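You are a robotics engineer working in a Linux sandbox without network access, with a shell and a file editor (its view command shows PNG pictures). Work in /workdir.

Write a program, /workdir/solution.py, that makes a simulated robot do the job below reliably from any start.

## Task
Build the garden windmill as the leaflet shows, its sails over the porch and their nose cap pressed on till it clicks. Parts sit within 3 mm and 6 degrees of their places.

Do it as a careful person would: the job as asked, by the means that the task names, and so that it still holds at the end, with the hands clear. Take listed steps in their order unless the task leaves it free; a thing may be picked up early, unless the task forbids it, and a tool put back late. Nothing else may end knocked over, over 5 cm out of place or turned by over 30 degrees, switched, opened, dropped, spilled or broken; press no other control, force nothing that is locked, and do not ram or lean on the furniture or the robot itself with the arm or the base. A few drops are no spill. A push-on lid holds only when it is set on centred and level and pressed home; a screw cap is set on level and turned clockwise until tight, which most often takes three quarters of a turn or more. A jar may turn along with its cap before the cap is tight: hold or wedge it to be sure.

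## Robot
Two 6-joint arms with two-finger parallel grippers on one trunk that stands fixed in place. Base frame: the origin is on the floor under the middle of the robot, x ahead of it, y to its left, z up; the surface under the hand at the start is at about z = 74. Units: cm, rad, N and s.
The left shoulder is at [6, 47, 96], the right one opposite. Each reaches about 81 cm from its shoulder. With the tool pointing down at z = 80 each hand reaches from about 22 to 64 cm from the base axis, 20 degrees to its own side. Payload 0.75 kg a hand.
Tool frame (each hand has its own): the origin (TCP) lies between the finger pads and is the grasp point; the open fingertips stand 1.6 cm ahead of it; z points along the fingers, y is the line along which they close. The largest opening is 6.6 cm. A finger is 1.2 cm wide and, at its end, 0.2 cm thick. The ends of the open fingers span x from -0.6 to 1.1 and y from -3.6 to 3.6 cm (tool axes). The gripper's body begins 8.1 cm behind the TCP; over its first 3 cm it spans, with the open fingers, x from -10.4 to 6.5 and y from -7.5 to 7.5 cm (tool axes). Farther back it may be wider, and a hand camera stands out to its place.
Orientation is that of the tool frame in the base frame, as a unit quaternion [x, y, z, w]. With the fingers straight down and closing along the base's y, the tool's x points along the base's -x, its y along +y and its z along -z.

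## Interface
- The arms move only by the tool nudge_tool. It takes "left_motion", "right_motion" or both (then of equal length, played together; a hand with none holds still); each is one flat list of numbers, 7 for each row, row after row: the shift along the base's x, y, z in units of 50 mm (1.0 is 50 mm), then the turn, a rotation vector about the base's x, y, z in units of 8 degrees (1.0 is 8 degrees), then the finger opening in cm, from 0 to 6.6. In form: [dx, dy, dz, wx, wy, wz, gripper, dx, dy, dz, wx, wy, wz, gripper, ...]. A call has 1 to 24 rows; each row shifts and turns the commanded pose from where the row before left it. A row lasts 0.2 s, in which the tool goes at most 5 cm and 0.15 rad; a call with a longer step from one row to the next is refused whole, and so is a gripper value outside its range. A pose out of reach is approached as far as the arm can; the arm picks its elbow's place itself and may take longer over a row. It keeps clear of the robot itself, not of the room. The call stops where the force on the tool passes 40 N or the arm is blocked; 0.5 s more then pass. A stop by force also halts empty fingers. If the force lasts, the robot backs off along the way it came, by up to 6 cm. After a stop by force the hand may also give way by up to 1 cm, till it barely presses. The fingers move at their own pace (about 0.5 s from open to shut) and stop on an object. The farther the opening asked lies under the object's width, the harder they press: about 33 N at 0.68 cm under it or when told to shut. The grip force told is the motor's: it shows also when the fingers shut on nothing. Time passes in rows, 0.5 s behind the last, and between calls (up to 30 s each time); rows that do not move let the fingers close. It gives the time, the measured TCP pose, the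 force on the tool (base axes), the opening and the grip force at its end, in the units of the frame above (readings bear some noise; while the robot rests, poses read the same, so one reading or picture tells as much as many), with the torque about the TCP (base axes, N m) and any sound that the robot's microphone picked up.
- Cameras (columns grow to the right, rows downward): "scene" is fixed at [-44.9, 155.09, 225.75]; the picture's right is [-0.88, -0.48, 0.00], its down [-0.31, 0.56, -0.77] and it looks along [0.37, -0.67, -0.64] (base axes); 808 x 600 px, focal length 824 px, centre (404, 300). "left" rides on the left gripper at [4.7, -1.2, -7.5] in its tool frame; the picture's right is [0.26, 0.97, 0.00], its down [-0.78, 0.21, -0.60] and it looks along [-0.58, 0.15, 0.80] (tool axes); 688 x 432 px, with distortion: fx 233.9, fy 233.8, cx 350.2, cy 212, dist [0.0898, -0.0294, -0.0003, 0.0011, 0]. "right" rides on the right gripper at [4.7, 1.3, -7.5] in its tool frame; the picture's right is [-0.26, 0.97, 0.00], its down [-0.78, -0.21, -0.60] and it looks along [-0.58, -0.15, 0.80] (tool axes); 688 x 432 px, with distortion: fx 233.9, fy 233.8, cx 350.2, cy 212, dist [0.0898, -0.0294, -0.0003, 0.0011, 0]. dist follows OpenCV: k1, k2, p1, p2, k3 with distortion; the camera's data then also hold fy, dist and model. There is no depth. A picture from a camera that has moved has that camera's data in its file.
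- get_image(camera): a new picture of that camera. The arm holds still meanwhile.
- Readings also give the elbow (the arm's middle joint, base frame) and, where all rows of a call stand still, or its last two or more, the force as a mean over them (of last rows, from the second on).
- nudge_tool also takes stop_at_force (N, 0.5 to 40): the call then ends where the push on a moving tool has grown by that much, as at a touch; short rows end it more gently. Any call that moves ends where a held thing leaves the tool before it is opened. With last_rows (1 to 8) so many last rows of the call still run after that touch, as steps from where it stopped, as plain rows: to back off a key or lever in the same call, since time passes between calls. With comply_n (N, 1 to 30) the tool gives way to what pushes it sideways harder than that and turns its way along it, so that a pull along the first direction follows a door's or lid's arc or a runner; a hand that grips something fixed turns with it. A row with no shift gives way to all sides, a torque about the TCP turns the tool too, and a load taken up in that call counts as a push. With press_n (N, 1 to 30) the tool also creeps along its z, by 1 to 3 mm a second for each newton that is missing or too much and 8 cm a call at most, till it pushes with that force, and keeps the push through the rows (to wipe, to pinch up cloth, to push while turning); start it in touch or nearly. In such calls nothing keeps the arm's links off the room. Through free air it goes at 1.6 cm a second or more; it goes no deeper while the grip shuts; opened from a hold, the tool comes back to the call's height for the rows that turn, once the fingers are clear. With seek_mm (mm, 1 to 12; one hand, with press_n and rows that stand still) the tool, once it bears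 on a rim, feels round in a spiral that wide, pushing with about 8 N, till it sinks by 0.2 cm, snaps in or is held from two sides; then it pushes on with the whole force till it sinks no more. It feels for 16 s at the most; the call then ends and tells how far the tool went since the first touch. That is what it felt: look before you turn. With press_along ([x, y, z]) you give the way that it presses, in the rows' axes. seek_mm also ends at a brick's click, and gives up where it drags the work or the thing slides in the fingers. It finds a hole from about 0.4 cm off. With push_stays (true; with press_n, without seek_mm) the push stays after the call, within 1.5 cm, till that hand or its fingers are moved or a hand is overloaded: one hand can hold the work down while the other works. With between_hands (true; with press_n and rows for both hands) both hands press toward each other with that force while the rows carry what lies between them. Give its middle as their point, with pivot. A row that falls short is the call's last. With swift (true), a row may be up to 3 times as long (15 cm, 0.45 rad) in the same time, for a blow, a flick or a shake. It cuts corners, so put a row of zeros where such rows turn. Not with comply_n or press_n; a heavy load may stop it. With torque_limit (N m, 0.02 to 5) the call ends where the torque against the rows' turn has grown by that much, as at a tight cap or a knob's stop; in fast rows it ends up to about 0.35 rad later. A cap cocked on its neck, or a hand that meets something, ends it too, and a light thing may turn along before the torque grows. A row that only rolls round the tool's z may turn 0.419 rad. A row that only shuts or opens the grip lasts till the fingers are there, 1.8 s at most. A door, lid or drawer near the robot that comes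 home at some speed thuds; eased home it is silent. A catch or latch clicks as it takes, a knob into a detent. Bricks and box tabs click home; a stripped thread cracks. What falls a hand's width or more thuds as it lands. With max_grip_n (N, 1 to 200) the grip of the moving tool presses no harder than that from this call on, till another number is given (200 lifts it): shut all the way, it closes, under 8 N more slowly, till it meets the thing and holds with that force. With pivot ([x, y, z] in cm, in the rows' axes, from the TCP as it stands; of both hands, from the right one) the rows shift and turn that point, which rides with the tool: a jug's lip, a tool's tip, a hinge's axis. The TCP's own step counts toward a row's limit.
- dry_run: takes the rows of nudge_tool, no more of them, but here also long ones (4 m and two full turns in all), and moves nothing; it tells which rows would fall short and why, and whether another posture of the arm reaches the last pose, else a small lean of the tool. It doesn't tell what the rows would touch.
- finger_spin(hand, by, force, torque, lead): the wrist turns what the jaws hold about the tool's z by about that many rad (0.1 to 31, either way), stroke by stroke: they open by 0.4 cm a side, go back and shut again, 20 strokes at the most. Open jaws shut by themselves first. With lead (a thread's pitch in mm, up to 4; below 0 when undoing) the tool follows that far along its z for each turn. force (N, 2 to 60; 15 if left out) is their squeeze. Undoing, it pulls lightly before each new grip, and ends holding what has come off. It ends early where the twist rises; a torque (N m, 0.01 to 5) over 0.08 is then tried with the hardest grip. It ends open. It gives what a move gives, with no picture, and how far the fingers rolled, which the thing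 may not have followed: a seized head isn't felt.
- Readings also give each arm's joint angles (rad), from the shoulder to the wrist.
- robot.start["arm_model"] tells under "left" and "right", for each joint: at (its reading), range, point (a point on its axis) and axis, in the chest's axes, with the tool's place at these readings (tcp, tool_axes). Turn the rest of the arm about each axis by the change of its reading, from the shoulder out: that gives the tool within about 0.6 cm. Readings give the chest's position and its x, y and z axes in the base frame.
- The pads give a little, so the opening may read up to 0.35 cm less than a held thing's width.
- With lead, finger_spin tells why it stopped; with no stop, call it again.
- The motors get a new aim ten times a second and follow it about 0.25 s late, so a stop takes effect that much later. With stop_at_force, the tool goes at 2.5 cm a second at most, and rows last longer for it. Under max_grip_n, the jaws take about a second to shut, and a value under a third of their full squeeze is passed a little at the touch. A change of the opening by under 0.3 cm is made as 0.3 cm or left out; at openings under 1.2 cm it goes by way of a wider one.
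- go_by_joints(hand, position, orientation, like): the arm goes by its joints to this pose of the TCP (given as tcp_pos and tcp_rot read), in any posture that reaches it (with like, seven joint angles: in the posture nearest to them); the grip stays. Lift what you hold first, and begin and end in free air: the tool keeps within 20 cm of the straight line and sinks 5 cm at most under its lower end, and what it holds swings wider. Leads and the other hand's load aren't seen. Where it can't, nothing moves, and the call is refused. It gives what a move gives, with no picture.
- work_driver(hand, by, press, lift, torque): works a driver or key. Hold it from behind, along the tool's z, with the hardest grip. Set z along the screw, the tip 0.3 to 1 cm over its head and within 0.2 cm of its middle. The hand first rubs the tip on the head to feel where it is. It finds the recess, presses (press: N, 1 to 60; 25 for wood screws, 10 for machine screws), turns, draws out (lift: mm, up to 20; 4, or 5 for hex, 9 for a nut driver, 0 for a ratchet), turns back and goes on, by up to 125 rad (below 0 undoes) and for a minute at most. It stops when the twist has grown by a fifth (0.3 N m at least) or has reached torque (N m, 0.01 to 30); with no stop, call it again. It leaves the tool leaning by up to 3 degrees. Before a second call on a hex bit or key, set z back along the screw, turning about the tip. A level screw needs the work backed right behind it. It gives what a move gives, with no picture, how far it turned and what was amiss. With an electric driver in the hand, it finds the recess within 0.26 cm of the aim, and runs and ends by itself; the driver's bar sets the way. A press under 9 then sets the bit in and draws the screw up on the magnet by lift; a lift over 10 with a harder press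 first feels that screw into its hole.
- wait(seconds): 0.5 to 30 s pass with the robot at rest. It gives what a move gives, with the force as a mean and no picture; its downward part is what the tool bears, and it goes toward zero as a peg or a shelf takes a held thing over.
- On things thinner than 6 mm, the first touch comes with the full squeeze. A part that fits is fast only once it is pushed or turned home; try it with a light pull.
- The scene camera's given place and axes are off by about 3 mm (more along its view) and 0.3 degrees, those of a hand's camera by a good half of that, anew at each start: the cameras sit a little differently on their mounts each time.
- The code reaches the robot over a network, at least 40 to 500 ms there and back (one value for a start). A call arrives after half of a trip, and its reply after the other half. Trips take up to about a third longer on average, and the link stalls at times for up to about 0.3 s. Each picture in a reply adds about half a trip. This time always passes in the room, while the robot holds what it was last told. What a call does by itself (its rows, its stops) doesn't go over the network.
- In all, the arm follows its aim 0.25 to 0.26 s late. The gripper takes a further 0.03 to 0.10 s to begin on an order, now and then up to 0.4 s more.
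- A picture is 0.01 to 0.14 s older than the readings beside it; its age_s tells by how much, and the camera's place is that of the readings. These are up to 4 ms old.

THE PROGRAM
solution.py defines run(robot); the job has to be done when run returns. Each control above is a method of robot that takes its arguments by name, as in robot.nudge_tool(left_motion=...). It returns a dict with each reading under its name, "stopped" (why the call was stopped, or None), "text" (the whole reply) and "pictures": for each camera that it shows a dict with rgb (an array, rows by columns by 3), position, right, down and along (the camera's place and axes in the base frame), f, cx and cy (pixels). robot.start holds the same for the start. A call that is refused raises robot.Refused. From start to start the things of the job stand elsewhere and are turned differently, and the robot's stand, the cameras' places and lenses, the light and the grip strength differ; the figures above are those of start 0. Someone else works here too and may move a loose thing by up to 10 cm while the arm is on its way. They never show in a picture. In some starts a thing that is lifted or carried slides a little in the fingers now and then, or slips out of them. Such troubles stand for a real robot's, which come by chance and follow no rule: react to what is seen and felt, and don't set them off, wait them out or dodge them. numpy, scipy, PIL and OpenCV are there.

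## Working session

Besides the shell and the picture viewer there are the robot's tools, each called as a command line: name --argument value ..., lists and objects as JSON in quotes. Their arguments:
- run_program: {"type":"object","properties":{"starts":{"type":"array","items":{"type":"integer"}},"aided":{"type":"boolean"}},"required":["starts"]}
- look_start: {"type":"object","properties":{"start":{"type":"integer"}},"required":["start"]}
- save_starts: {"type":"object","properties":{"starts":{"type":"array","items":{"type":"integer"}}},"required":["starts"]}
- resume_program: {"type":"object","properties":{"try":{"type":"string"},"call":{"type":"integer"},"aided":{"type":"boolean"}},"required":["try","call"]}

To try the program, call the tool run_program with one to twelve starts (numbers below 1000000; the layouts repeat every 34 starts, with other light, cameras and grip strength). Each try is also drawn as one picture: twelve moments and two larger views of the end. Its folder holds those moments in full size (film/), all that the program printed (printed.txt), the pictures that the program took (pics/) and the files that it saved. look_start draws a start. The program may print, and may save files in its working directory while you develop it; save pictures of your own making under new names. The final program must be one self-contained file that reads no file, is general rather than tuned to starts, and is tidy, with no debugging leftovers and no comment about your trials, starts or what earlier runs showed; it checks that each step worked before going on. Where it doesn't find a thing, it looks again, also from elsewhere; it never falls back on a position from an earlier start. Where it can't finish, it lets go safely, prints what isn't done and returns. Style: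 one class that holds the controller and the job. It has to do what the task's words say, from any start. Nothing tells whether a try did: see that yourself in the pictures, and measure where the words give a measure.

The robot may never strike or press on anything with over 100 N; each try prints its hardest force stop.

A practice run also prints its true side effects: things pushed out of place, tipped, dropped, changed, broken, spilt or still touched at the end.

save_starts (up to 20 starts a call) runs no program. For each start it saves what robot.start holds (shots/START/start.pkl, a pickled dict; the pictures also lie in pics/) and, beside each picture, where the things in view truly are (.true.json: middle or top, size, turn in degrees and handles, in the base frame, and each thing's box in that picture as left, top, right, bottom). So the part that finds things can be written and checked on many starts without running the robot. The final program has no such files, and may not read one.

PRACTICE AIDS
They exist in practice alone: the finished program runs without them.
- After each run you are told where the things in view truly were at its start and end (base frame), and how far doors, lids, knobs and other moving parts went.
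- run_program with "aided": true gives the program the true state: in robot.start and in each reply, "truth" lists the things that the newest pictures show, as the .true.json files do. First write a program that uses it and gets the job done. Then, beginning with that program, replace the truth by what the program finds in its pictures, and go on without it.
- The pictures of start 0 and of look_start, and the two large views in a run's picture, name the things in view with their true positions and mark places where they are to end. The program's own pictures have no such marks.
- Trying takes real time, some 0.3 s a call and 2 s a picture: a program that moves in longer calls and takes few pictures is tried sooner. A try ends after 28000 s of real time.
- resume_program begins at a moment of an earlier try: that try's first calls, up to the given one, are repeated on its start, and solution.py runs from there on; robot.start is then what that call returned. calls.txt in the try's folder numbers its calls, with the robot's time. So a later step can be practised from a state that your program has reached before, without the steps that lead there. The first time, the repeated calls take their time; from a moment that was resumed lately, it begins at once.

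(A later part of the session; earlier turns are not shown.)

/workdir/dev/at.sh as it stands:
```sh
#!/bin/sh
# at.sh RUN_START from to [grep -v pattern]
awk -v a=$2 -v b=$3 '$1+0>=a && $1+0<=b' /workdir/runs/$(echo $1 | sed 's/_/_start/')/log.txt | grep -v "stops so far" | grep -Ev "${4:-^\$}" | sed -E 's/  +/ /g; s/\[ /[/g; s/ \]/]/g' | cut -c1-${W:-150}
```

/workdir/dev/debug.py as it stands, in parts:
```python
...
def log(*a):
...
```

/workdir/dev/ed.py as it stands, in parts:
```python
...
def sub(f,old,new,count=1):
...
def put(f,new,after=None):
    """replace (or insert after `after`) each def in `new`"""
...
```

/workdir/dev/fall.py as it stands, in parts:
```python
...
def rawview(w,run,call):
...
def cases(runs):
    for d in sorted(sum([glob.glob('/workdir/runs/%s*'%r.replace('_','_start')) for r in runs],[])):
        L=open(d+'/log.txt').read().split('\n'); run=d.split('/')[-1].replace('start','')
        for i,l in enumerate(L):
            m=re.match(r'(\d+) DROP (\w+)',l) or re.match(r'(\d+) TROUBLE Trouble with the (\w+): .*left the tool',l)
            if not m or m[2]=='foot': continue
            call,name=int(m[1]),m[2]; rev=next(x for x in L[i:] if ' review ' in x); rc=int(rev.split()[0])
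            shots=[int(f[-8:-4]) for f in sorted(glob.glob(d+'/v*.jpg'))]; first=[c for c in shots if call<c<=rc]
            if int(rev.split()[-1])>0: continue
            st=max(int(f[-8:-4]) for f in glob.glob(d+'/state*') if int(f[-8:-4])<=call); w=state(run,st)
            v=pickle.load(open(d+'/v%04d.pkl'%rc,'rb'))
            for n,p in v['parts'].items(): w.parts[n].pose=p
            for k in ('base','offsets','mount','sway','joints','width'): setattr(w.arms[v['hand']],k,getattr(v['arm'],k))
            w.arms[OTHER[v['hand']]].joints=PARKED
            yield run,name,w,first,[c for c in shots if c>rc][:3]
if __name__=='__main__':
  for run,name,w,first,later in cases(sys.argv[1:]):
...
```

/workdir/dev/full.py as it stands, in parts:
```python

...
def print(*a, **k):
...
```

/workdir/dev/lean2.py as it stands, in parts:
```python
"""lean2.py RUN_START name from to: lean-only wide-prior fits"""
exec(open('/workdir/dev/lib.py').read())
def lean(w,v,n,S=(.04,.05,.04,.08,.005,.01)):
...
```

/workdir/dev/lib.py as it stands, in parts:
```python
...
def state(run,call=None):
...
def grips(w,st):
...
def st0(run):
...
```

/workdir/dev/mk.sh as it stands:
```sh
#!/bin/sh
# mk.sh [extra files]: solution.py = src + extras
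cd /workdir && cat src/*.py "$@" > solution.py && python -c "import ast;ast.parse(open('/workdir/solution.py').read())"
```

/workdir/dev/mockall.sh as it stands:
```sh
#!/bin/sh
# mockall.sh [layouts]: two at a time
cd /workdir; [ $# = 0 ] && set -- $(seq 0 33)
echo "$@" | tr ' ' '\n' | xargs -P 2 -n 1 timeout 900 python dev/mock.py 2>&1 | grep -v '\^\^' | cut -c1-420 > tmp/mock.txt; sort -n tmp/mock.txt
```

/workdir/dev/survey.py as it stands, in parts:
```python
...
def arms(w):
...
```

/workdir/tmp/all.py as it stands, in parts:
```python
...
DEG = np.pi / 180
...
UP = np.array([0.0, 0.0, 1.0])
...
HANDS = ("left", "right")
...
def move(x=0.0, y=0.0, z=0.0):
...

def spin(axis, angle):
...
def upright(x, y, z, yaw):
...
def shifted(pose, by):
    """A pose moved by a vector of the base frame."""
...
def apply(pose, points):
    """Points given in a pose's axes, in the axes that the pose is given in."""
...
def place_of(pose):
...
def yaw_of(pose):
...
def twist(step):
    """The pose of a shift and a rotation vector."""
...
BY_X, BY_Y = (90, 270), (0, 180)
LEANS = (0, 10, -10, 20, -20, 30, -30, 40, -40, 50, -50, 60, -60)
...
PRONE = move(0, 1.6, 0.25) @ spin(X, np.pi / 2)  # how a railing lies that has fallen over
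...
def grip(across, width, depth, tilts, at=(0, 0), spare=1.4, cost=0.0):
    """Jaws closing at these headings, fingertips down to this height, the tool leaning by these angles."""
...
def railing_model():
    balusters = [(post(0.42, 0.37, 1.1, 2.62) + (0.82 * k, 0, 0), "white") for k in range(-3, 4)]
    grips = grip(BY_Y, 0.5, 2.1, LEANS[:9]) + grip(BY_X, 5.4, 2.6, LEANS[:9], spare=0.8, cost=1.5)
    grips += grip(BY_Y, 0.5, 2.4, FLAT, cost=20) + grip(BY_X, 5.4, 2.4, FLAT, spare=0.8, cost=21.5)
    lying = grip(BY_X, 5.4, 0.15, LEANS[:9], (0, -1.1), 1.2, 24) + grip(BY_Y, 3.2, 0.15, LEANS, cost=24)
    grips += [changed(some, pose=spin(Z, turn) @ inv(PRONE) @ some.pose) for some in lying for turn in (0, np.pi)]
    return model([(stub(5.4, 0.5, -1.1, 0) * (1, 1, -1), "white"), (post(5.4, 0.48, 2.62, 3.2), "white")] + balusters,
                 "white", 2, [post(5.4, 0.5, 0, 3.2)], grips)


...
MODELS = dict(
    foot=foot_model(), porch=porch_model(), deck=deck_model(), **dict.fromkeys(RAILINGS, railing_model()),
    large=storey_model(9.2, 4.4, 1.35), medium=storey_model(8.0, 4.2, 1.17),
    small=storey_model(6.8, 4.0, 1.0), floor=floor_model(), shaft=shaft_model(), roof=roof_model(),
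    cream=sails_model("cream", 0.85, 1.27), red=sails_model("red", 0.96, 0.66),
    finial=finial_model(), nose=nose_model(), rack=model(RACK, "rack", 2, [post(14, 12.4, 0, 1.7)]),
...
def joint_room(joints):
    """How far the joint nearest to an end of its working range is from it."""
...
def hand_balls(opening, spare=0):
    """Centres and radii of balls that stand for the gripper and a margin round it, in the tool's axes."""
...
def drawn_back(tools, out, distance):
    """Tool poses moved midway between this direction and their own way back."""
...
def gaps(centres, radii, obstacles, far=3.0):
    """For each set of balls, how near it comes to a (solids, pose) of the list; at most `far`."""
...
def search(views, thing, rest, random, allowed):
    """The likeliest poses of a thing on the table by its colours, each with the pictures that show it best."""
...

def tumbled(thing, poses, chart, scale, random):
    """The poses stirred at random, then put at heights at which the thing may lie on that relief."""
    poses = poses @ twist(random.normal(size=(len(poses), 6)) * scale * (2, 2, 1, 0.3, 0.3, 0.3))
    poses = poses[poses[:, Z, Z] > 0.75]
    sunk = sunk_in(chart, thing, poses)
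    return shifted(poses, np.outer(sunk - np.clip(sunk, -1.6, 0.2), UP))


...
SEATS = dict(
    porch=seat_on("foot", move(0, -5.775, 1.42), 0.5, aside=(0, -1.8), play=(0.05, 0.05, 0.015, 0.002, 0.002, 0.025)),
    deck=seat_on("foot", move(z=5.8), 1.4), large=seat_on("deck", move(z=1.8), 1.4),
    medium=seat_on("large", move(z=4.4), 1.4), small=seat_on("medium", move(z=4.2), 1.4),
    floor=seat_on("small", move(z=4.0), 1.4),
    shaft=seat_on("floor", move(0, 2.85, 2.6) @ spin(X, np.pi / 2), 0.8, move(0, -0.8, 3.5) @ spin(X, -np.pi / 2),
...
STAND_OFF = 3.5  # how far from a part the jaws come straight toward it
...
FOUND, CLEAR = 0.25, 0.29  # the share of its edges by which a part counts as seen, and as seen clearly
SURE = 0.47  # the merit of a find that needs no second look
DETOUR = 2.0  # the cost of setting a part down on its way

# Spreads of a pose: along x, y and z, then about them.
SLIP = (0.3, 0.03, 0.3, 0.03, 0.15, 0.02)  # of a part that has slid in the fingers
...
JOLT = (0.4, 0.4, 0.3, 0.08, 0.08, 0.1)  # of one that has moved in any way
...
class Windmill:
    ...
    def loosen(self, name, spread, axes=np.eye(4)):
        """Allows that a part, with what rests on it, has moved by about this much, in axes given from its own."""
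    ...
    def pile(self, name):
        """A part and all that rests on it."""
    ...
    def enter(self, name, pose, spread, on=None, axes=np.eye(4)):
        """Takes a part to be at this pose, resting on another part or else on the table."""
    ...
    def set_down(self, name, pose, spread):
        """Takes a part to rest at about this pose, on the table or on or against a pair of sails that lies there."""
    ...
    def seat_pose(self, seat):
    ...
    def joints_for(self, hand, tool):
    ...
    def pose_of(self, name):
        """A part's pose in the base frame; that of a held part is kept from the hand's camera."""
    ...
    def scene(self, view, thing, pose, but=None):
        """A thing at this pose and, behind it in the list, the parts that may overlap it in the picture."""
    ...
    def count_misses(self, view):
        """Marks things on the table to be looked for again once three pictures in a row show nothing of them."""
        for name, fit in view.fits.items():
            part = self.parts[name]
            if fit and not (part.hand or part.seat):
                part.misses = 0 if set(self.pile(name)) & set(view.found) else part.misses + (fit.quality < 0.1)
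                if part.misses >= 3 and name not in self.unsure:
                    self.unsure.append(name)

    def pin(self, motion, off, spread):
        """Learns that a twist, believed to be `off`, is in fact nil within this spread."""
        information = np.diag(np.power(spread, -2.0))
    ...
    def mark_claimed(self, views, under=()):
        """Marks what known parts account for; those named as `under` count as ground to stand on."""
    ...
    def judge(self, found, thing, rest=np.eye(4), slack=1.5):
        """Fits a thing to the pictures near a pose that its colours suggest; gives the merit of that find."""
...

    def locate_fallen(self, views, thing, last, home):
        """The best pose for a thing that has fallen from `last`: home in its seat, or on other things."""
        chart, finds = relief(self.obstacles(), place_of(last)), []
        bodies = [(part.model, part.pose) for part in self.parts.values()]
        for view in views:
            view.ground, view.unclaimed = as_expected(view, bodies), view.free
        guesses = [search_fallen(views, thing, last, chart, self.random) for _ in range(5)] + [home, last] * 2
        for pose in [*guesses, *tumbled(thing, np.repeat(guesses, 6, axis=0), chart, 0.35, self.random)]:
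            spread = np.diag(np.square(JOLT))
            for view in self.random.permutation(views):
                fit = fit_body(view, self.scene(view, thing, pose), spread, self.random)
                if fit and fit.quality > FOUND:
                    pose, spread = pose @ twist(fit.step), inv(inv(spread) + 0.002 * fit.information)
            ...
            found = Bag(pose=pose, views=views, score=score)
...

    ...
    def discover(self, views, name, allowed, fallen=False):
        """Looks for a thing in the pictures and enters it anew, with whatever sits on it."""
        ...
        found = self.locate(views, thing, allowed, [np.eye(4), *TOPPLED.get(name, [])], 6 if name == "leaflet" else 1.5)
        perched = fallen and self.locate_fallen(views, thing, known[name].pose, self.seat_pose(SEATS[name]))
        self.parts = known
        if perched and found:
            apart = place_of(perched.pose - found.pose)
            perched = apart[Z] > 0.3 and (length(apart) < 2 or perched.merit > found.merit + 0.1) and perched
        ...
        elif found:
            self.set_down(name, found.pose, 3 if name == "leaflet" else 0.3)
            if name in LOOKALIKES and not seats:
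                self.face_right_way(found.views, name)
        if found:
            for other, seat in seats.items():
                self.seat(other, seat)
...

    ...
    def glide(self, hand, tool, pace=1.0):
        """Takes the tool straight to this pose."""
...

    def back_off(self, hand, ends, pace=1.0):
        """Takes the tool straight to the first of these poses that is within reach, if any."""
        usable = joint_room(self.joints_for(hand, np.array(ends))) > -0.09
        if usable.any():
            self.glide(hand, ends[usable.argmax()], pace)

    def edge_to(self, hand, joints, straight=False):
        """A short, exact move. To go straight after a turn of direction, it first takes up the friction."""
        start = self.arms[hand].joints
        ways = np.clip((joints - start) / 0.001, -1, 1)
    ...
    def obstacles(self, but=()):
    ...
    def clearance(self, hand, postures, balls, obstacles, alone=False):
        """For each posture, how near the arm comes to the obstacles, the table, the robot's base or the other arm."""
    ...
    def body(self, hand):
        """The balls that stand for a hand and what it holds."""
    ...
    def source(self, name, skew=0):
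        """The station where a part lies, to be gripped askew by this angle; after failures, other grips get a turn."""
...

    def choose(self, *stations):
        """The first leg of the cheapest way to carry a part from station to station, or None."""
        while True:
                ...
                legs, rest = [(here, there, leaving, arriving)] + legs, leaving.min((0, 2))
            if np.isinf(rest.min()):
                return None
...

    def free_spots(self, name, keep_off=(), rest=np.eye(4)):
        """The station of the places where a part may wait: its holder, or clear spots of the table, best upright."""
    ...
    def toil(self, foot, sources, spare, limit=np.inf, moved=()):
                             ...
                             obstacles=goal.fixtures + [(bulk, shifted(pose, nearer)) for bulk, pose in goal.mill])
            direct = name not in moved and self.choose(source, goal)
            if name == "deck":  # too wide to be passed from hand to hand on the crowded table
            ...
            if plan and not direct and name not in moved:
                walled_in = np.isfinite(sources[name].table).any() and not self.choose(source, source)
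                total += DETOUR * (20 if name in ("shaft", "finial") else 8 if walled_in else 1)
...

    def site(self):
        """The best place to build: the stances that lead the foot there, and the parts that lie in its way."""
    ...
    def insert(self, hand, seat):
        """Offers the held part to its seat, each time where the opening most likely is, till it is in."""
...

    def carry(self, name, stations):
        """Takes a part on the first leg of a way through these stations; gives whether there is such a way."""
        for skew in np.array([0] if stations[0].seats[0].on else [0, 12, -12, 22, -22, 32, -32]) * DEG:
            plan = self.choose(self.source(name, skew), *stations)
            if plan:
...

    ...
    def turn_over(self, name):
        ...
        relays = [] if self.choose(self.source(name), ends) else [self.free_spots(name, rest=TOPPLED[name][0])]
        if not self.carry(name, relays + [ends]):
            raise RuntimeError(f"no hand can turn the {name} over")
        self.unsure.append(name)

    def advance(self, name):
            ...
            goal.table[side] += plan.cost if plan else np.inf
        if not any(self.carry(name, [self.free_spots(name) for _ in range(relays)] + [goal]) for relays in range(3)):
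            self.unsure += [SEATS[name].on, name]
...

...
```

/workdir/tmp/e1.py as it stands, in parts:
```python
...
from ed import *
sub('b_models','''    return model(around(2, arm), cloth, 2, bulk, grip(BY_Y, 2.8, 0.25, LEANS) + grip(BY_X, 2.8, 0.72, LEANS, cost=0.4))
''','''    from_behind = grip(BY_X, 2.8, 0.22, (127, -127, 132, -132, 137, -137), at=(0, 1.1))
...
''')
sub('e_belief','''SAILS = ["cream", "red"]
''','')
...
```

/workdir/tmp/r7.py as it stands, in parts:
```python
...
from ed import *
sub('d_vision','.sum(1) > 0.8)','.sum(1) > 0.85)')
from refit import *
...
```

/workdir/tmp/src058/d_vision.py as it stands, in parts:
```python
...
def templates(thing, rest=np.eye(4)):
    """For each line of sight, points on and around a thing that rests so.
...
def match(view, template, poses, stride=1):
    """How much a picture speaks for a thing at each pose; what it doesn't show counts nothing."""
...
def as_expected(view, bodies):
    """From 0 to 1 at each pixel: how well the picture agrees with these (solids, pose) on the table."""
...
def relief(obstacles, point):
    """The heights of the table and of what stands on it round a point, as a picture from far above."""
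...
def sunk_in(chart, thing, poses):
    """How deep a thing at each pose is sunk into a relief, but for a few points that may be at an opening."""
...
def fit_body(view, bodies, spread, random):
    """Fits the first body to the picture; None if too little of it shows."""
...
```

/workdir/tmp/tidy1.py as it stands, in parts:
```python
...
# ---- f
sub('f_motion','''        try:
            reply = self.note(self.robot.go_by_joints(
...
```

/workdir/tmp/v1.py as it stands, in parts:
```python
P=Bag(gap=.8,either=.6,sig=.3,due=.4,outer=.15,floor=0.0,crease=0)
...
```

```bash
cd /workdir && cat > tmp/e.py <<'EOF'
import sys; sys.path.insert(0,'dev')
from ed import *
put('f_motion','''
    def back_off(self, hand, ends, pace=1.0):
        """Takes the tool straight to one of these poses that is within reach, if any; best to the first clear one."""
        postures = self.joints_for(hand, np.array(ends))
        room = self.clearance(hand, postures, self.body(hand), self.obstacles([self.arms[hand].load]), True)
        usable = joint_room(postures) > -0.09
        if usable.any():
            self.glide(hand, ends[np.where(usable, np.minimum(room, 0), -np.inf).argmax()], pace)
''')
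sub('b_models','spare=0.8, cost=1.5)','spare=0.8, cost=12)')
sub('g_plan','''    def choose(self, *stations):
        """The first leg of the cheapest way to carry a part from station to station, or None."""''','''    def choose(self, *stations, limit=np.inf):
        """The first leg of the cheapest way to carry a part from station to station, or None if none is under the limit."""''')
sub('g_plan','''station, or None if none is under the limit."""''','''station; None if none is under the limit."""''')
sub('g_plan','if np.isinf(rest.min()):','if rest.min() >= limit:')
sub('g_plan','name not in moved and self.choose(source, goal)','name not in moved and self.choose(source, goal, limit=HANDY)')
sub('g_plan','and not self.choose(source, source)','and not self.choose(source, source, limit=HANDY)')
sub('e_belief','''DETOUR = 2.0  # the cost of setting a part down on its way
''','''DETOUR = 2.0  # the cost of setting a part down on its way
HANDY = 12.0  # ways that cost more than this are a last resort
''')
sub('h_job','def carry(self, name, stations):','def carry(self, name, stations, limit=np.inf):')
sub('h_job','plan = self.choose(self.source(name, skew), *stations)','plan = self.choose(self.source(name, skew), *stations, limit=limit)')
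sub('h_job','''        if not any(self.carry(name, [self.free_spots(name) for _ in range(relays)] + [goal]) for relays in range(3)):''','''        if not any(self.carry(name, [self.free_spots(name) for _ in range(relays)] + [goal], limit)
                   for limit in (HANDY, np.inf) for relays in range(3)):''')
sub('d_vision','''    poses = poses[poses[:, Z, Z] > 0.75]
    sunk =''','''    sunk =''')
sub('d_vision','''chart, scale, random)
        score =''','''chart, scale, random)
        poses = poses[poses[:, Z, Z] > 0.75]
        score =''')
sub('e_belief','''    def locate_fallen(self, views, thing, last, home):
        """The best pose for a thing that has fallen from `last`: home in its seat, or on other things."""''','''    def locate_fallen(self, views, thing, last, hints):
        """The best pose for a thing that has fallen from `last`: near one of these hints, or on other things."""''')
sub('e_belief','+ [home, last] * 2','+ [last, *hints] * 2')
sub('e_belief','''        perched = fallen and self.locate_fallen(views, thing, known[name].pose, self.seat_pose(SEATS[name]))
''','''        hints = [found.pose] if found else []
        perched = fallen and self.locate_fallen(views, thing, known[name].pose, hints + [self.seat_pose(SEATS[name])])
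''')
sub('e_belief','apart = place_of(perched.pose - found.pose)','apart = place_of((perched.pose - found.pose) @ move(*thing.middle))')
EOF
python tmp/e.py; cat > dev/railfall.py <<'EOF'
import sys; A=sys.argv[1:]; sys.argv=sys.argv[:1]
exec(open('/workdir/dev/fall.py').read().split("if __name__")[0])
for d in sorted(glob.glob('/workdir/runs/%s*'%A[0])):
  run=d.split('/')[-1].replace('start','')
  for c,n in re.findall(r'(\d+) DROP (railing \d) ',open(d+'/log.txt').read()):
    c=int(c); shots=[int(f[-8:-4]) for f in sorted(glob.glob(d+'/v*.jpg')) if int(f[-8:-4])>c][:3]
    at=np.array(re.search(r'%d DROP railing \d \[(.*)\]'%c,open(d+'/log.txt').read())[1].split(),float)
    for rep in range(2):
        w=state(run,min(int(f[-8:-4]) for f in glob.glob(d+'/state*') if int(f[-8:-4])>c)); w.random=np.random.default_rng(rep)
        w.enter(n,upright(*at,yaw_of(w.pose_of(n))),[.1]*6); J={h:a.joints for h,a in w.arms.items()}
        views=[rawview(w,run,k) for k in shots]
        f=w.discover(views,n,w.on_table,True); P=w.pose_of(n)
        if not f: print(run,n,'none'); continue
        ends=w.free_spots(n); p=w.choose(w.source(n),ends) or next(filter(None,(w.choose(w.source(n,s*DEG),w.free_spots(n,rest=PRONE),ends) for s in (0,12,-12))),None)
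        print(run,n,round(f.merit,2),apply(P,[MODELS[n].middle]),P[Z,:3],p and (round(p.cost,1),p.hand,p.grip.width),flush=True)
EOF
time python dev/railfall.py 059
```

```text
059_241 railing 7 0.78 [[39.41 -4.28 74.26]] [0. 1. 0.] None
059_241 railing 7 0.78 [[39.41 -4.28 74.26]] [0. 1. 0.] None
059_242 railing 2 0.46 [[57.25  3.08 75.6 ]] [0. 0. 1.] (np.float64(1.0), 'left', 0.5)
059_242 railing 2 0.47 [[57.26  3.09 75.6 ]] [0. 0. 1.] (np.float64(1.1), 'left', 0.5)
059_244 railing 1 0.89 [[54.35  6.07 74.25]] [-0.  1. -0.] (np.float64(54.2), 'left', 5.4)
059_244 railing 1 0.9 [[54.35  6.07 74.25]] [-0.  1. -0.] (np.float64(54.2), 'left', 5.4)
059_245 railing 2 0.77 [[35.45 21.64 74.26]] [-0.  1.  0.] None
059_245 railing 2 0.77 [[35.45 21.64 74.26]] [-0.  1.  0.] None
059_246 railing 2 0.72 [[30.17 16.79 74.26]] [-0.  1.  0.] None
059_246 railing 2 0.72 [[30.16 16.78 74.26]] [-0.  1.  0.] None
059_247 railing 2 0.47 [[39.13  6.41 75.6 ]] [-0.  0.  1.] (np.float64(0.4), 'left', 0.5)
059_247 railing 2 0.49 [[39.13  6.4  75.6 ]] [-0.  0.  1.] (np.float64(0.5), 'left', 0.5)
059_248 railing 2 0.51 [[31.2   7.81 77.33]] [-0. -0.  1.] (np.float64(0.2), 'left', 0.5)
059_248 railing 2 none
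059_248 railing 7 0.83 [[31.48 -2.16 74.25]] [ 0.  1. -0.] (np.float64(24.6), 'left', 5.4)
059_248 railing 7 0.84 [[31.47 -2.17 74.25]] [ 0.  1. -0.] (np.float64(24.7), 'left', 5.4)
real	1m23.375s
user	1m22.367s
sys	0m1.116s
```

```bash
cd /workdir && cat > tmp/t.py <<'EOF'
import sys; sys.argv=sys.argv[:1]
exec(open('/workdir/dev/fall.py').read().split("if __name__")[0])
for run,c,n in (('059_245',214,'railing 2'),('059_246',313,'railing 2'),('059_241',381,'railing 7')):
    d='/workdir/runs/'+run.replace('_','_start')
    shots=[int(f[-8:-4]) for f in sorted(glob.glob(d+'/v*.jpg')) if int(f[-8:-4])>c][:3]
    at=np.array(re.search(r'%d DROP railing \d \[(.*)\]'%c,open(d+'/log.txt').read())[1].split(),float)
    w=state(run,min(int(f[-8:-4]) for f in glob.glob(d+'/state*') if int(f[-8:-4])>c)); P0=w.pose_of(n)
    views=[rawview(w,run,k) for k in shots]; thing=MODELS[n]; del w.parts[n]; w.mark_claimed(views)
    chart=relief(w.obstacles(),at)
    bodies = [(part.model, part.pose) for part in w.parts.values()]
    for view in views: view.ground, view.unclaimed = as_expected(view, bodies), view.free
    for scale in (0.35,0.7,1):
      out=[]
      P=np.repeat([P0],14,axis=0)@move(*thing.middle)@twist(w.random.normal(size=(14,6))*(.3,.3,.3,*[.3*scale]*3))@move(*-thing.middle)
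      for pose in shifted(P,np.outer(sunk_in(chart,thing,P),UP)):
        spread = np.diag(np.square(JOLT))
        for view in w.random.permutation(views):
            fit = fit_body(view, w.scene(view, thing, pose), spread, w.random)
            if fit and fit.quality > FOUND:
                pose, spread = pose @ twist(fit.step), inv(inv(spread) + 0.002 * fit.information)
        f=Bag(pose=pose, views=views, score=np.mean([match(view, templates(thing), pose[None]) for view in views])); w.judge(f,thing,slack=.5)
        out.append((sum(map(support,f.fits)),f.merit,f.score,sunk_in(chart,thing,pose),*apply(pose,[thing.middle])[0],*pose[Z,:3]))
      print(run,scale); print(np.array(sorted(out)[::-1][:3]))
EOF
python tmp/t.py; grep -n "^SIGHTS" -A2 src/d_vision.py
```

```text
059_245 0.35
[[79.99  0.64 -0.14  0.03 35.39 21.67 74.66  0.    0.96  0.28]
 [79.22  0.64 -0.11  0.39 35.45 21.63 74.66  0.    0.96  0.29]
 [78.8   0.65 -0.11  0.38 35.46 21.63 74.65  0.    0.96  0.29]]
059_245 0.7
[[81.09  0.64 -0.14  0.08 35.38 21.67 74.64  0.    0.95  0.31]
 [80.95  0.64 -0.14  0.08 35.38 21.67 74.66  0.    0.95  0.31]
 [79.94  0.63 -0.14  0.07 35.39 21.67 74.67 -0.    0.95  0.31]]
059_245 1
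[[80.93  0.64 -0.14  0.08 35.38 21.67 74.65  0.    0.95  0.31]
 [80.53  0.63 -0.14  0.08 35.38 21.67 74.65  0.    0.95  0.31]
 [78.39  0.65 -0.09  0.46 35.5  21.63 74.56  0.    0.96  0.29]]
059_246 0.35
[[65.34  0.52 -0.21  0.08 30.08 16.78 74.59  0.02  0.96  0.26]
 [65.28  0.52 -0.21  0.08 30.08 16.78 74.57  0.01  0.97  0.25]
 [65.22  0.52 -0.21  0.08 30.08 16.77 74.58  0.    0.97  0.26]]
059_246 0.7
[[66.28  0.5  -0.23  0.02 30.16 16.8  74.62 -0.01  0.97  0.25]
 [64.85  0.49 -0.23 -0.01 30.15 16.81 74.63 -0.    0.97  0.24]
 [64.22  0.49 -0.23  0.15 30.19 16.79 74.49 -0.01  0.97  0.24]]
059_246 1
[[66.17  0.5  -0.23  0.03 30.16 16.8  74.6  -0.01  0.97  0.24]
 [63.45  0.51 -0.21  0.04 30.08 16.77 74.6   0.    0.97  0.25]
 [62.97  0.48 -0.22 -0.05 30.16 16.83 74.62 -0.01  0.98  0.2 ]]
059_241 0.35
[[ 9.84  0.04 -0.24  0.3  38.95 -3.78 81.23  0.07  1.    0.01]
 [ 9.75  0.05 -0.23  0.41 38.98 -3.8  81.28 -0.01  1.   -0.02]
 [ 9.71  0.05 -0.24  0.3  38.95 -3.78 81.46 -0.01  1.   -0.06]]
059_241 0.7
[[13.27  0.1  -0.25 -0.43 39.12 -3.5  80.8   0.09  0.83  0.55]
 [12.    0.08 -0.26  0.72 38.38 -3.48 82.06 -0.51  0.86 -0.02]
 [10.99  0.07 -0.27  0.94 38.33 -3.47 82.01 -0.49  0.86 -0.14]]
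059_241 1
[[11.68  0.12 -0.19  0.67 38.56 -2.92 80.41 -0.13  0.93  0.35]
 [10.91  0.05 -0.27 -1.1  39.12 -3.4  81.64 -0.    0.8  -0.61]
 [10.45  0.07 -0.27  0.82 38.94 -3.73 82.1  -0.5   0.86 -0.12]]
3:SIGHTS = np.array([(np.sin(lean) * np.cos(a), np.sin(lean) * np.sin(a), np.cos(lean))
4-                   for lean, count in ((0, 1), (22 * DEG, 8), (42 * DEG, 12), (60 * DEG, 16))
5-                   for a in np.arange(count) * 2 * np.pi / count])
```

```bash
cd /workdir && cp tmp/src058/d_vision.py src/d_vision.py && cat > tmp/e.py <<'EOF'
import sys; sys.path.insert(0,'dev')
from ed import *
sub('e_belief','''    def locate_fallen(self, views, thing, last, hints):
        """The best pose for a thing that has fallen from `last`: near one of these hints, or on other things."""''','''    def locate_fallen(self, views, thing, last, home):
        """The best pose for a thing that has fallen from `last`: home in its seat, or on other things."""''')
sub('e_belief','+ [last, *hints] * 2','+ [home, last] * 2')
sub('e_belief','''        hints = [found.pose] if found else []
        perched = fallen and self.locate_fallen(views, thing, known[name].pose, hints + [self.seat_pose(SEATS[name])])
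''','''        perched = fallen and self.locate_fallen(views, thing, known[name].pose, self.seat_pose(SEATS[name]))
''')
sub('e_belief','apart = place_of((perched.pose - found.pose) @ move(*thing.middle))','apart = place_of(perched.pose - found.pose)')
sub('e_belief','''            self.set_down(name, found.pose, 3 if name == "leaflet" else 0.3)
''','''            self.set_down(name, found.pose, 3 if name == "leaflet" else 0.3)
            outline = apply(found.pose, thing.bulk.points)
            if fallen and gaps(outline[None], np.zeros(len(outline)), self.obstacles(self.pile(name))) < 0.1:
                self.loosen(name, np.repeat([0.3, 0.4 / thing.radius], 3), move(*thing.middle))  # it may be propped up
''')
EOF
python tmp/e.py; time python dev/railfall.py 059
```

```text
059_241 railing 7 0.78 [[39.34 -4.2  74.75]] [0.18 0.96 0.21] None
059_241 railing 7 0.78 [[39.37 -4.21 74.72]] [0.17 0.98 0.14] None
059_242 railing 2 0.46 [[57.25  3.08 75.6 ]] [0. 0. 1.] (np.float64(1.0), 'left', 0.5)
059_242 railing 2 0.47 [[57.24  3.07 75.6 ]] [0. 0. 1.] (np.float64(0.9), 'left', 0.5)
059_244 railing 1 0.89 [[54.35  6.07 74.25]] [-0.  1. -0.] (np.float64(54.1), 'left', 5.4)
059_244 railing 1 0.9 [[54.35  6.07 74.25]] [-0.  1. -0.] (np.float64(54.0), 'left', 5.4)
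059_245 railing 2 0.77 [[35.46 21.64 74.57]] [-0.    0.96  0.29] None
059_245 railing 2 0.77 [[35.5  21.64 74.54]] [0.   0.96 0.27] None
059_246 railing 2 0.72 [[30.11 16.78 74.49]] [-0.01  0.97  0.22] None
059_246 railing 2 0.72 [[30.11 16.78 74.51]] [-0.    0.97  0.23] None
059_247 railing 2 0.47 [[39.01  6.42 75.65]] [-0.    0.1   0.99] (np.float64(0.4), 'left', 0.5)
059_247 railing 2 0.49 [[39.08  6.43 75.62]] [0.   0.05 1.  ] (np.float64(0.5), 'left', 0.5)
059_248 railing 2 0.51 [[31.22  7.78 77.34]] [ 0. -0.  1.] (np.float64(0.1), 'left', 0.5)
059_248 railing 2 0.47 [[31.25  7.65 77.59]] [ 0.05 -0.01  1.  ] (np.float64(0.2), 'left', 0.5)
059_248 railing 7 0.83 [[31.48 -2.16 74.24]] [ 0.01  1.   -0.01] None
059_248 railing 7 0.84 [[31.47 -2.17 74.25]] [ 0.01  1.   -0.01] (np.float64(24.7), 'left', 5.4)
real	1m16.689s
user	1m15.694s
sys	0m1.132s
```

```bash
cd /workdir && cat > tmp/t.py <<'EOF'
exec(open('/workdir/dev/lib.py').read())
for run,c,n,mid,tilt in (('059_245',214,'railing 2',(35.4,21.66,74.66),.29),('059_246',313,'railing 2',(30.1,16.78,74.62),.26),('059_248',571,'railing 7',(31.48,-2.16,74.24),-.01)):
    d='/workdir/runs/'+run.replace('_','_start')
    w=state(run,min(int(f[-8:-4]) for f in glob.glob(d+'/state*') if int(f[-8:-4])>c)); P=w.pose_of(n)@spin(X,-tilt); P=shifted(P,mid-apply(P,[MODELS[n].middle])[0]); w.parts[n].pose=P
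    st=w.source(n); names=[next((n for n,m in MODELS.items() if m.bulk is o[0]),'?') for o in st.obstacles]; print(run,P[Z])
    R=[]
    for h,k,g in np.argwhere(np.isfinite(st.table[:,:1])):
        G=st.thing.grips[g]; hand=HANDS[h]
        if G.cost<24: continue
        Q=w.joints_for(hand,drawn_back(st.tools[k,g],st.out,np.array([0,.4,1])[:,None]*STAND_OFF))
        c={n:w.clearance(hand,Q,hand_balls(G.opening),o,True).min() for n,o in [('-',[]),('self',[(st.thing.bulk,st.poses[k])])]+[(n,[o]) for n,o in zip(names,st.obstacles)]}
        m=min(c,key=c.get); R.append((round(float(c[m]),2),m,hand[0],G.width,round(np.arcsin((PRONE@G.pose)[Z,X])/DEG)))
    print(sorted(R)[::-1][:12])
EOF
python tmp/t.py
```

```text
059_245 [-0.    0.96  0.29 74.2 ]
[(-0.38, 'rack', 'l', 3.2, 40), (-0.39, 'rack', 'l', 3.2, -30), (-0.39, 'rack', 'l', 3.2, -40), (-0.39, 'rack', 'l', 3.2, -50), (-0.42, 'foot', 'l', 3.2, 30), (-0.52, '-', 'l', 3.2, -60), (-0.54, 'foot', 'l', 3.2, 20), (-0.55, 'deck', 'l', 5.4, 30), (-0.6, 'deck', 'l', 3.2, -20), (-0.81, 'deck', 'l', 5.4, 20), (-0.87, 'deck', 'l', 3.2, 10), (-0.93, 'deck', 'l', 5.4, -20)]
059_246 [-0.    0.97  0.26 74.21]
[(0.11, 'deck', 'l', 5.4, -20), (-0.01, 'deck', 'l', 5.4, -10), (-0.26, 'deck', 'l', 5.4, 0), (-0.32, '-', 'l', 5.4, -30), (-0.34, 'deck', 'l', 5.4, 20), (-0.43, 'rack', 'l', 3.2, 10), (-0.43, 'rack', 'l', 3.2, 10), (-0.44, 'rack', 'l', 3.2, -10), (-0.5, 'deck', 'l', 5.4, 10), (-0.51, 'deck', 'l', 5.4, 30), (-0.52, 'rack', 'l', 3.2, 0), (-0.52, 'rack', 'l', 3.2, 0)]
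059_248 [ 0.    1.   -0.01 74.26]
[(0.13, '-', 'l', 5.4, 30), (0.12, '-', 'r', 5.4, -20), (0.12, '-', 'l', 5.4, 20), (0.12, '-', 'l', 5.4, -20), (0.12, '-', 'l', 5.4, -30), (0.02, 'rack', 'l', 5.4, -40), (-0.36, 'deck', 'l', 5.4, -10), (-0.38, 'deck', 'r', 5.4, -10), (-0.62, 'foot', 'l', 3.2, -30), (-0.63, 'foot', 'r', 3.2, -30), (-0.65, 'foot', 'r', 3.2, -40), (-0.65, 'foot', 'l', 3.2, -40)]
```

```bash
cd /workdir && cat > tmp/e.py <<'EOF'
import sys; sys.path.insert(0,'dev')
from ed import *
sub('b_models','grip(BY_X, 5.4, 0.15, LEANS[:9], (0, -1.1), 1.2, 24) + grip(BY_Y, 3.2, 0.15,','grip(BY_X, 5.4, 0.17, LEANS[:9], (0, -1.1), 1.2, 24) + grip(BY_Y, 3.2, 0.17,')
sub('h_job','''        if not self.carry(name, relays + [ends]):
            raise RuntimeError(f"no hand can turn the {name} over")
        self.unsure.append(name)
''','''        self.unsure.append(name)
        if not self.carry(name, relays + [ends]):
            raise RuntimeError(f"no hand can turn the {name} over")
''')
EOF
python tmp/e.py; cat > dev/sites.py <<'EOF'
exec(open('/workdir/dev/lib.py').read())
import re
for d in sorted(glob.glob('/workdir/runs/05[789]*'))[int(sys.argv[1])::2]:
    run=d.split('/')[-1].replace('start',''); w=st0(run); t=time.time(); s=w.site()
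    old=re.search(r'\d+ site \[.*?\] (.*)',open(d+'/log.txt').read())[1].replace('array','').replace(' ','').replace("'",'')
    new=('%s %s %.2f'%(s.legs,s.blockers,s.cost)).replace('array','').replace(' ','').replace("'",'')
    print(run,'%.0fs'%(time.time()-t),'same' if old[:old.rfind(']')]==new[:new.rfind(']')] else old[old.rfind('('):]+' => '+new[new.rfind('('):], old[old.rfind(']')+1:],'%.1f'%s.cost,flush=True)
EOF
(timeout 560 python dev/sites.py 0 > tmp/s0.txt 2>&1 & timeout 560 python dev/sites.py 1 > tmp/s1.txt 2>&1; wait); sort tmp/s0.txt tmp/s1.txt
```

```text
057_217 52s same 17.93 18.2
057_218 20s ([36.,-4.,0.])][floor,finial]23.69 => ([39.,-7.,0.])][floor]22.76 23.69 22.8
057_219 38s same 19.31 19.3
057_220 49s same 22.80 22.8
057_221 24s ([39.,-1.,0.])][floor,nose]19.77 => ([36.,-1.,0.])][floor,nose]19.21 19.77 19.2
057_222 24s same 25.73 25.7
057_223 44s same 16.62 16.6
057_224 72s ([30.,-1.,0.35])][porch,floor,nose]19.16 => ([30.,2.,0.])][porch,floor,nose]33.21 19.16 33.2
057_225 32s same 17.88 17.9
057_226 27s ([36.,-13.,0.7])][porch,floor]30.02 => ([39.,-7.,-0.])][porch,floor,nose]27.25 30.02 27.2
057_227 78s same 18.61 18.8
057_228 10s same 32.29 32.3
058_229 15s same 24.75 24.8
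058_230 16s ([39.,-1.,0.35])][porch]23.84 => ([36.,-1.,0.35])][porch]22.10 23.84 22.1
058_231 25s same 20.32 20.3
058_232 26s same 16.57 16.6
058_233 22s same 27.23 27.2
058_234 48s same 19.05 19.0
058_235 55s same 22.15 21.9
058_236 28s same 19.42 19.7
058_237 28s same 18.81 18.8
058_238 41s same 21.19 21.0
058_239 12s same 27.55 27.6
058_240 28s ([42.,-1.,-0.35])][porch,floor]22.11 => ([36.,-4.,0.35])][porch,floor]21.01 22.11 21.0
059_241 16s ([36.,-13.,0.])][porch,floor,nose]30.96 => ([36.,-13.,-1.4])][porch,floor,nose]28.74 30.96 28.7
059_242 44s same 19.64 19.6
059_243 40s same 20.17 20.2
059_244 23s same 23.78 23.8
059_245 28s same 13.36 13.4
059_246 20s same 20.54 20.5
059_247 37s same 16.69 16.8
059_248 32s same 18.99 19.0
```

```bash
cd /workdir && for f in runs/0{36,37,38,40,41,45,46,50,51,52,53,54,55,58,59}_*/log.txt; do n=$(grep -c "plan railing" $f); t=$(grep -c "Trouble with the railing" $f); if [ $n -gt 8 ]; then echo -n "$(dirname $f | cut -c6-):$n/$t "; fi; done; echo; W=150 dev/at.sh 059_244 406 520 "head pan\|cand\|hover\|look" | head -40; cat dev/mock.py | head -60
```

```text
036_start41:16/9 036_start43:11/2 036_start46:9/1 036_start47:9/1 037_start49:9/0 037_start51:9/0 037_start52:9/0 037_start54:9/0 037_start59:9/0 038_start102:10/1 038_start60:9/0 038_start61:9/0 038_start65:9/0 040_start72:9/0 040_start74:10/1 040_start76:9/0 040_start81:9/0 040_start98:9/0 041_start83:9/0 041_start84:9/1 041_start85:9/0 041_start88:9/0 041_start93:9/12 045_start105:9/0 045_start116:9/0 045_start127:9/0 045_start95:9/0 045_start99:9/0 046_start106:9/0 046_start108:10/0 046_start110:9/0 046_start115:9/0 046_start117:9/0 050_start144:9/0 050_start149:9/0 050_start150:9/0 050_start151:9/0 050_start152:9/0 050_start153:9/0 050_start156:9/0 051_start159:9/0 051_start161:9/0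 051_start163:9/0 051_start166:9/0 051_start167:9/0 052_start172:9/0 052_start174:9/0 052_start178:9/0 052_start179:9/0 053_start183:9/0 053_start187:9/0 054_start197:9/0 054_start198:9/0 054_start200:9/0 054_start201:9/0 055_start206:9/0 055_start208:9/0 055_start210:9/0 055_start212:9/0 055_start213:9/0 058_start229:9/0 058_start231:12/12 058_start234:9/0 058_start235:9/0 058_start238:9/0 058_start240:9/0 059_start242:9/1 059_start244:12/1 059_start248:11/3 
406 look left rai1:69
406 review railing 1 2
406 ===== railing 1 cpu 73
406 plan railing 1 to deck skew 0.00 left 24.47 5.40 0.87
408 look left rai1:72
411 look left rai1:65
411 at grip [-0.1 -0.27 -0.09 -0. 0. -0.01]
413 look left rai1:67
413 at grip [0.01 0.09 -0. 0. -0. 0.]
416 look left rai1:58
416 held 5.28 [-0.05 0.01 0.01 0. 0.01 0.01]
419 look left dec:58 foo:33 rac:48 rai7:44 rai5:55 flo:51 roo:79 cre:73 rai6:38 rai1:30
423 look left foo:39 rac:53 rai5:67 rai7:47 flo:51 roo:82 cre:60 dec:55 rai1:45
423 hover [0. 0. 1.02] [-0.13 0.1 1.16 0. 0.01 -0.] [0.06 -0.05 -0.07]
426 look left foo:39 rac:50 rai5:63 rai7:45 flo:48 roo:80 cre:40 dec:52 rai1:42
426 hover [0. 0. 1.02] [-0.05 -0.03 1.04 0. 0.01 0.] [0.1 -0.04 -0.13]
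427 lower [0.05 0.03 0.72 0. 0. -0.] [0. -0. 0.]
429 look left foo:42 rac:47 rai5:52 rai7:44 flo:55 roo:83 dec:58 rai1:38
429 lower [0.06 -0.04 0.39 0.01 0. -0.] [-0.01 0. 0.02]
431 look left foo:40 rac:50 rai5:51 rai7:42 flo:49 roo:85 dec:54 rai1:36
431 lower [0.09 -0.02 0.08 0. 0. -0.01] [0.1 -0.04 -0.02]
435 look left dec:57 foo:40 rac:43 rai5:49 rai7:44 rai3:53 flo:53 rai6:51 roo:81 cre:72 rai8:33 rai1:47
435 left railing 1 True [-0.02 0. 0.01 0. 0. -0.01]
437 look left rac:45 rai4:47 rai2:51 rai7:58 rai6:37 rai5:57 rai8:50 flo:62 rai3:48 roo:76 cre:64 foo:37 dec:55 rai1:44
440 look left rai7:45 rac:40 rai5:56 foo:42 dec:55 rai1:53
440 review railing 1 2
440 ===== railing 1 cpu 76
440 plan railing 1 to deck skew 0.00 right 0.65 0.50 0.34
445 look right rac:50 sma:73 rai2:41 rai4:36 rai6:67 flo:20 rai3:37 rai8:37 rai5:59 rai7:30 med:77 foo:50 dec:50 rai1:44
449 look right dec:51 foo:42 rac:42 rai1:41 rai4:37 rai6:46 rai3:44 rai8:37 rai5:39 rai7:45 rai2:24 sma:79
449 at grip [-0.4 0.3 0.45 -0.01 -0.01 -0.01]
451 look right dec:52 foo:41 rac:45 rai1:48 rai4:38 rai2:35 rai6:40 rai3:37 rai8:39 rai5:38 sma:77 rai7:41
451 at grip [0.17 -0.21 -0.14 0. -0. -0.]
454 look right dec:46 foo:41 rac:47 rai1:48 flo:46 sma:71 rai2:41 rai4:51 rai6:52 rai3:46 rai8:35 rai5:44 rai7:39 med:76
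454 held 0.40 [-0.2 -0.01 0.13 0. 0.01 -0.]
457 look right dec:48 foo:41 rac:47 flo:45 roo:59 rai1:48 blo:51 cre:74 rai3:54
459 look left dec:59 foo:43 rac:63 cre:58 flo:50 roo:53 rai3:43 rai5:84 nos:64 rai1:46
460 look right dec:46 foo:43 rac:46 flo:45 roo:57 rai1:48 blo:52 cre:74 rai3:69
464 look left foo:42 rac:64 cre:55 flo:53 roo:60 rai3:41 rai5:84 nos:55 dec:58 rai1:50
465 look right foo:50 rac:48 flo:46 roo:58 rai1:49 cre:78 blo:48 dec:50
"""mock.py LAYOUT... : runs solution.py's run() on a kinematic stand-in, no vision, no physics"""
import os; os.environ.setdefault('OPENBLAS_NUM_THREADS','1')
import sys,pickle,glob,time
L=pickle.load(open('/workdir/tmp/layouts.pkl','rb'))
def go(s):
    d='/workdir/runs/mock_start%d'%s; os.makedirs(d,exist_ok=True); os.chdir(d)
    for f in glob.glob('*'): os.remove(f)
    G={}; exec(compile(open('/workdir/solution.py').read(),'/workdir/solution.py','exec'),G); globals().update({k:v for k,v in G.items() if k not in('L','go','print')})
    W=G['Windmill']; start=pickle.load(open(f'/workdir/shots/{s}/start.pkl','rb')); box=Bag(grip=None,n=0,seat=None)
    class Robot:
        class Refused(Exception): pass
        def __init__(r):
            r.start=start; r.q={h:np.delete(start['arm_model'][h]['at'],2)*JOINT_SIGNS[h] for h in HANDS}; r.aim=dict(r.q); r.w=dict.fromkeys(HANDS,6.6)
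        def to(r,h,aim):
            r.aim[h]=aim
            for _ in range(4): q=r.q[h]; r.q[h]=np.clip(q,aim-(box.w.aims(h,q,1)-q),aim-(box.w.aims(h,q,-1)-q))
        def reply(r):
            box.n+=1; o=dict(stopped=None,text='click' if length(box.w.arms['left'].push[:3])>15 else 'time')
            for h in HANDS: o.update({h+'_joint angles':np.insert(r.q[h]*JOINT_SIGNS[h],2,0),h+'_tcp_pos':place_of(SHOULDERS[h]@joint_frames(r.q[h])[-1]),h+'_grip_width':r.w[h],h+'_wrist_force':[0]*3,h+'_moment':[0]*3})
            return o
        def nudge_tool(r,**k):
            for h in HANDS:
                rows=np.reshape(k.get(h+'_motion',[]),(-1,7)); assert len(rows)<=24
                for row in rows:
                    assert length(row[:3])<=1 and length(row[3:6])*8*DEG<=.15 and 0<=row[6]<=6.6,row
                    p=joint_frames(r.aim[h])[-1]; p[:3,3]+=row[:3]*5; p[:3,:3]=Rotation.from_rotvec(row[3:6]*8*DEG).as_matrix()@p[:3,:3]
                    r.to(h,solve_joints(p)); r.w[h]=row[6] or (r.w[h] if box.w.arms[h].load else box.grip.width-.1)
            return r.reply()
        def go_by_joints(r,hand,like,**k):
            q0=r.q[hand]; r.to(hand,np.delete(like,2)*JOINT_SIGNS[hand]); w=box.w
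            if box.seat:
                z0,z1=[(inv(w.entry(box.seat))@w.tool(hand,q)@w.hold(hand)@box.seat.lead)[Z,3] for q in (q0,r.q[hand])]
                if z1<0: r.q[hand]=q0+(r.q[hand]-q0)*max(z0,0)/(max(z0,0)-z1)
            return r.reply()
        def wait(r,**k): return r.reply()
    def take_stock(w):
        box.w=w; P,w.table=L[s]
        for n,(p,on) in P.items(): w.enter(n,p,[.05]*3+[.005]*3); w.parts[n].on=on
        if 'nose' not in P: w.enter('nose',upright(30,-30,TABLE,0),[.05]*6)
        for n in RAILINGS+['shaft']: w.parts[n].seat=HOLDERS[n]
        for h in HANDS: w.arms[h].view=develop(start['pictures'][h]); w.arms[h].view.hand=h
    def look(w,hand,**k): box.n+=1; G['R'].n+=1; return Bag(found=list(w.parts),fits={},pose=w.camera(hand))
    reach=W.reach_for
    def reach_for(w,name,hand,grip,*a): box.grip=grip; return reach(w,name,hand,grip,*a)
    low=W.lower
    def lower(w,hand,seat,*a):
        box.seat=seat
        try: return low(w,hand,seat,*a)
        finally: box.seat=None
    W.lower=lower
    W.take_stock,W.look,W.reach_for=take_stock,look,reach_for
    import io,contextlib
    t=time.time()
    with contextlib.redirect_stdout(io.StringIO()): G['run'](Robot())
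    pass; text=open('log.txt').read()
    print(s,'calls',box.n,'%.0fs'%(time.time()-t),'carries',text.count(' plan '),'slides',text.count(' slide '),'missing',[n for n in STEPS if not box.w.mounted(n)][-4:],[l[:170] for l in text.split('\n') if 'FAIL' in l or 'TROUBLE' in l or 'Error' in l][:2],text.count('TROUBLE'),flush=True)
for s in sys.argv[1:]: go(int(s))
```

```bash
cd /workdir && awk 'length>120 && !/self.trace/ {print FILENAME": "FNR}' src/*.py; dev/mk.sh dev/debug.py dev/full.py && dev/mockall.sh 20 27 26 3 2>&1 | tail -4; rm -rf tmp/src060; cp -r src tmp/src060; df -h /workdir | tail -1
```

```text
src/g_plan.py: 183
3 calls 1086 74s carries 25 slides 3 missing [] [] 0
20 calls 1027 110s carries 25 slides 0 missing [] [] 0
26 calls 1094 62s carries 23 slides 4 missing [] [] 0
27 calls 1054 69s carries 23 slides 3 missing [] [] 0
/dev/vda        252G   31G   51G  38% /
```

```bash
cd /workdir && python - <<'EOF'
import sys; sys.path.insert(0,'dev')
from ed import *
sub('g_plan','''"""The first leg of the cheapest way to carry a part from station to station; None if none is under the limit."""''','''"""The first leg of the cheapest way to carry a part from station to station, if one is under the limit."""''')
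EOF
dev/mk.sh dev/debug.py dev/full.py; cp src/*.py tmp/src060/
```

```text
(no output)
```

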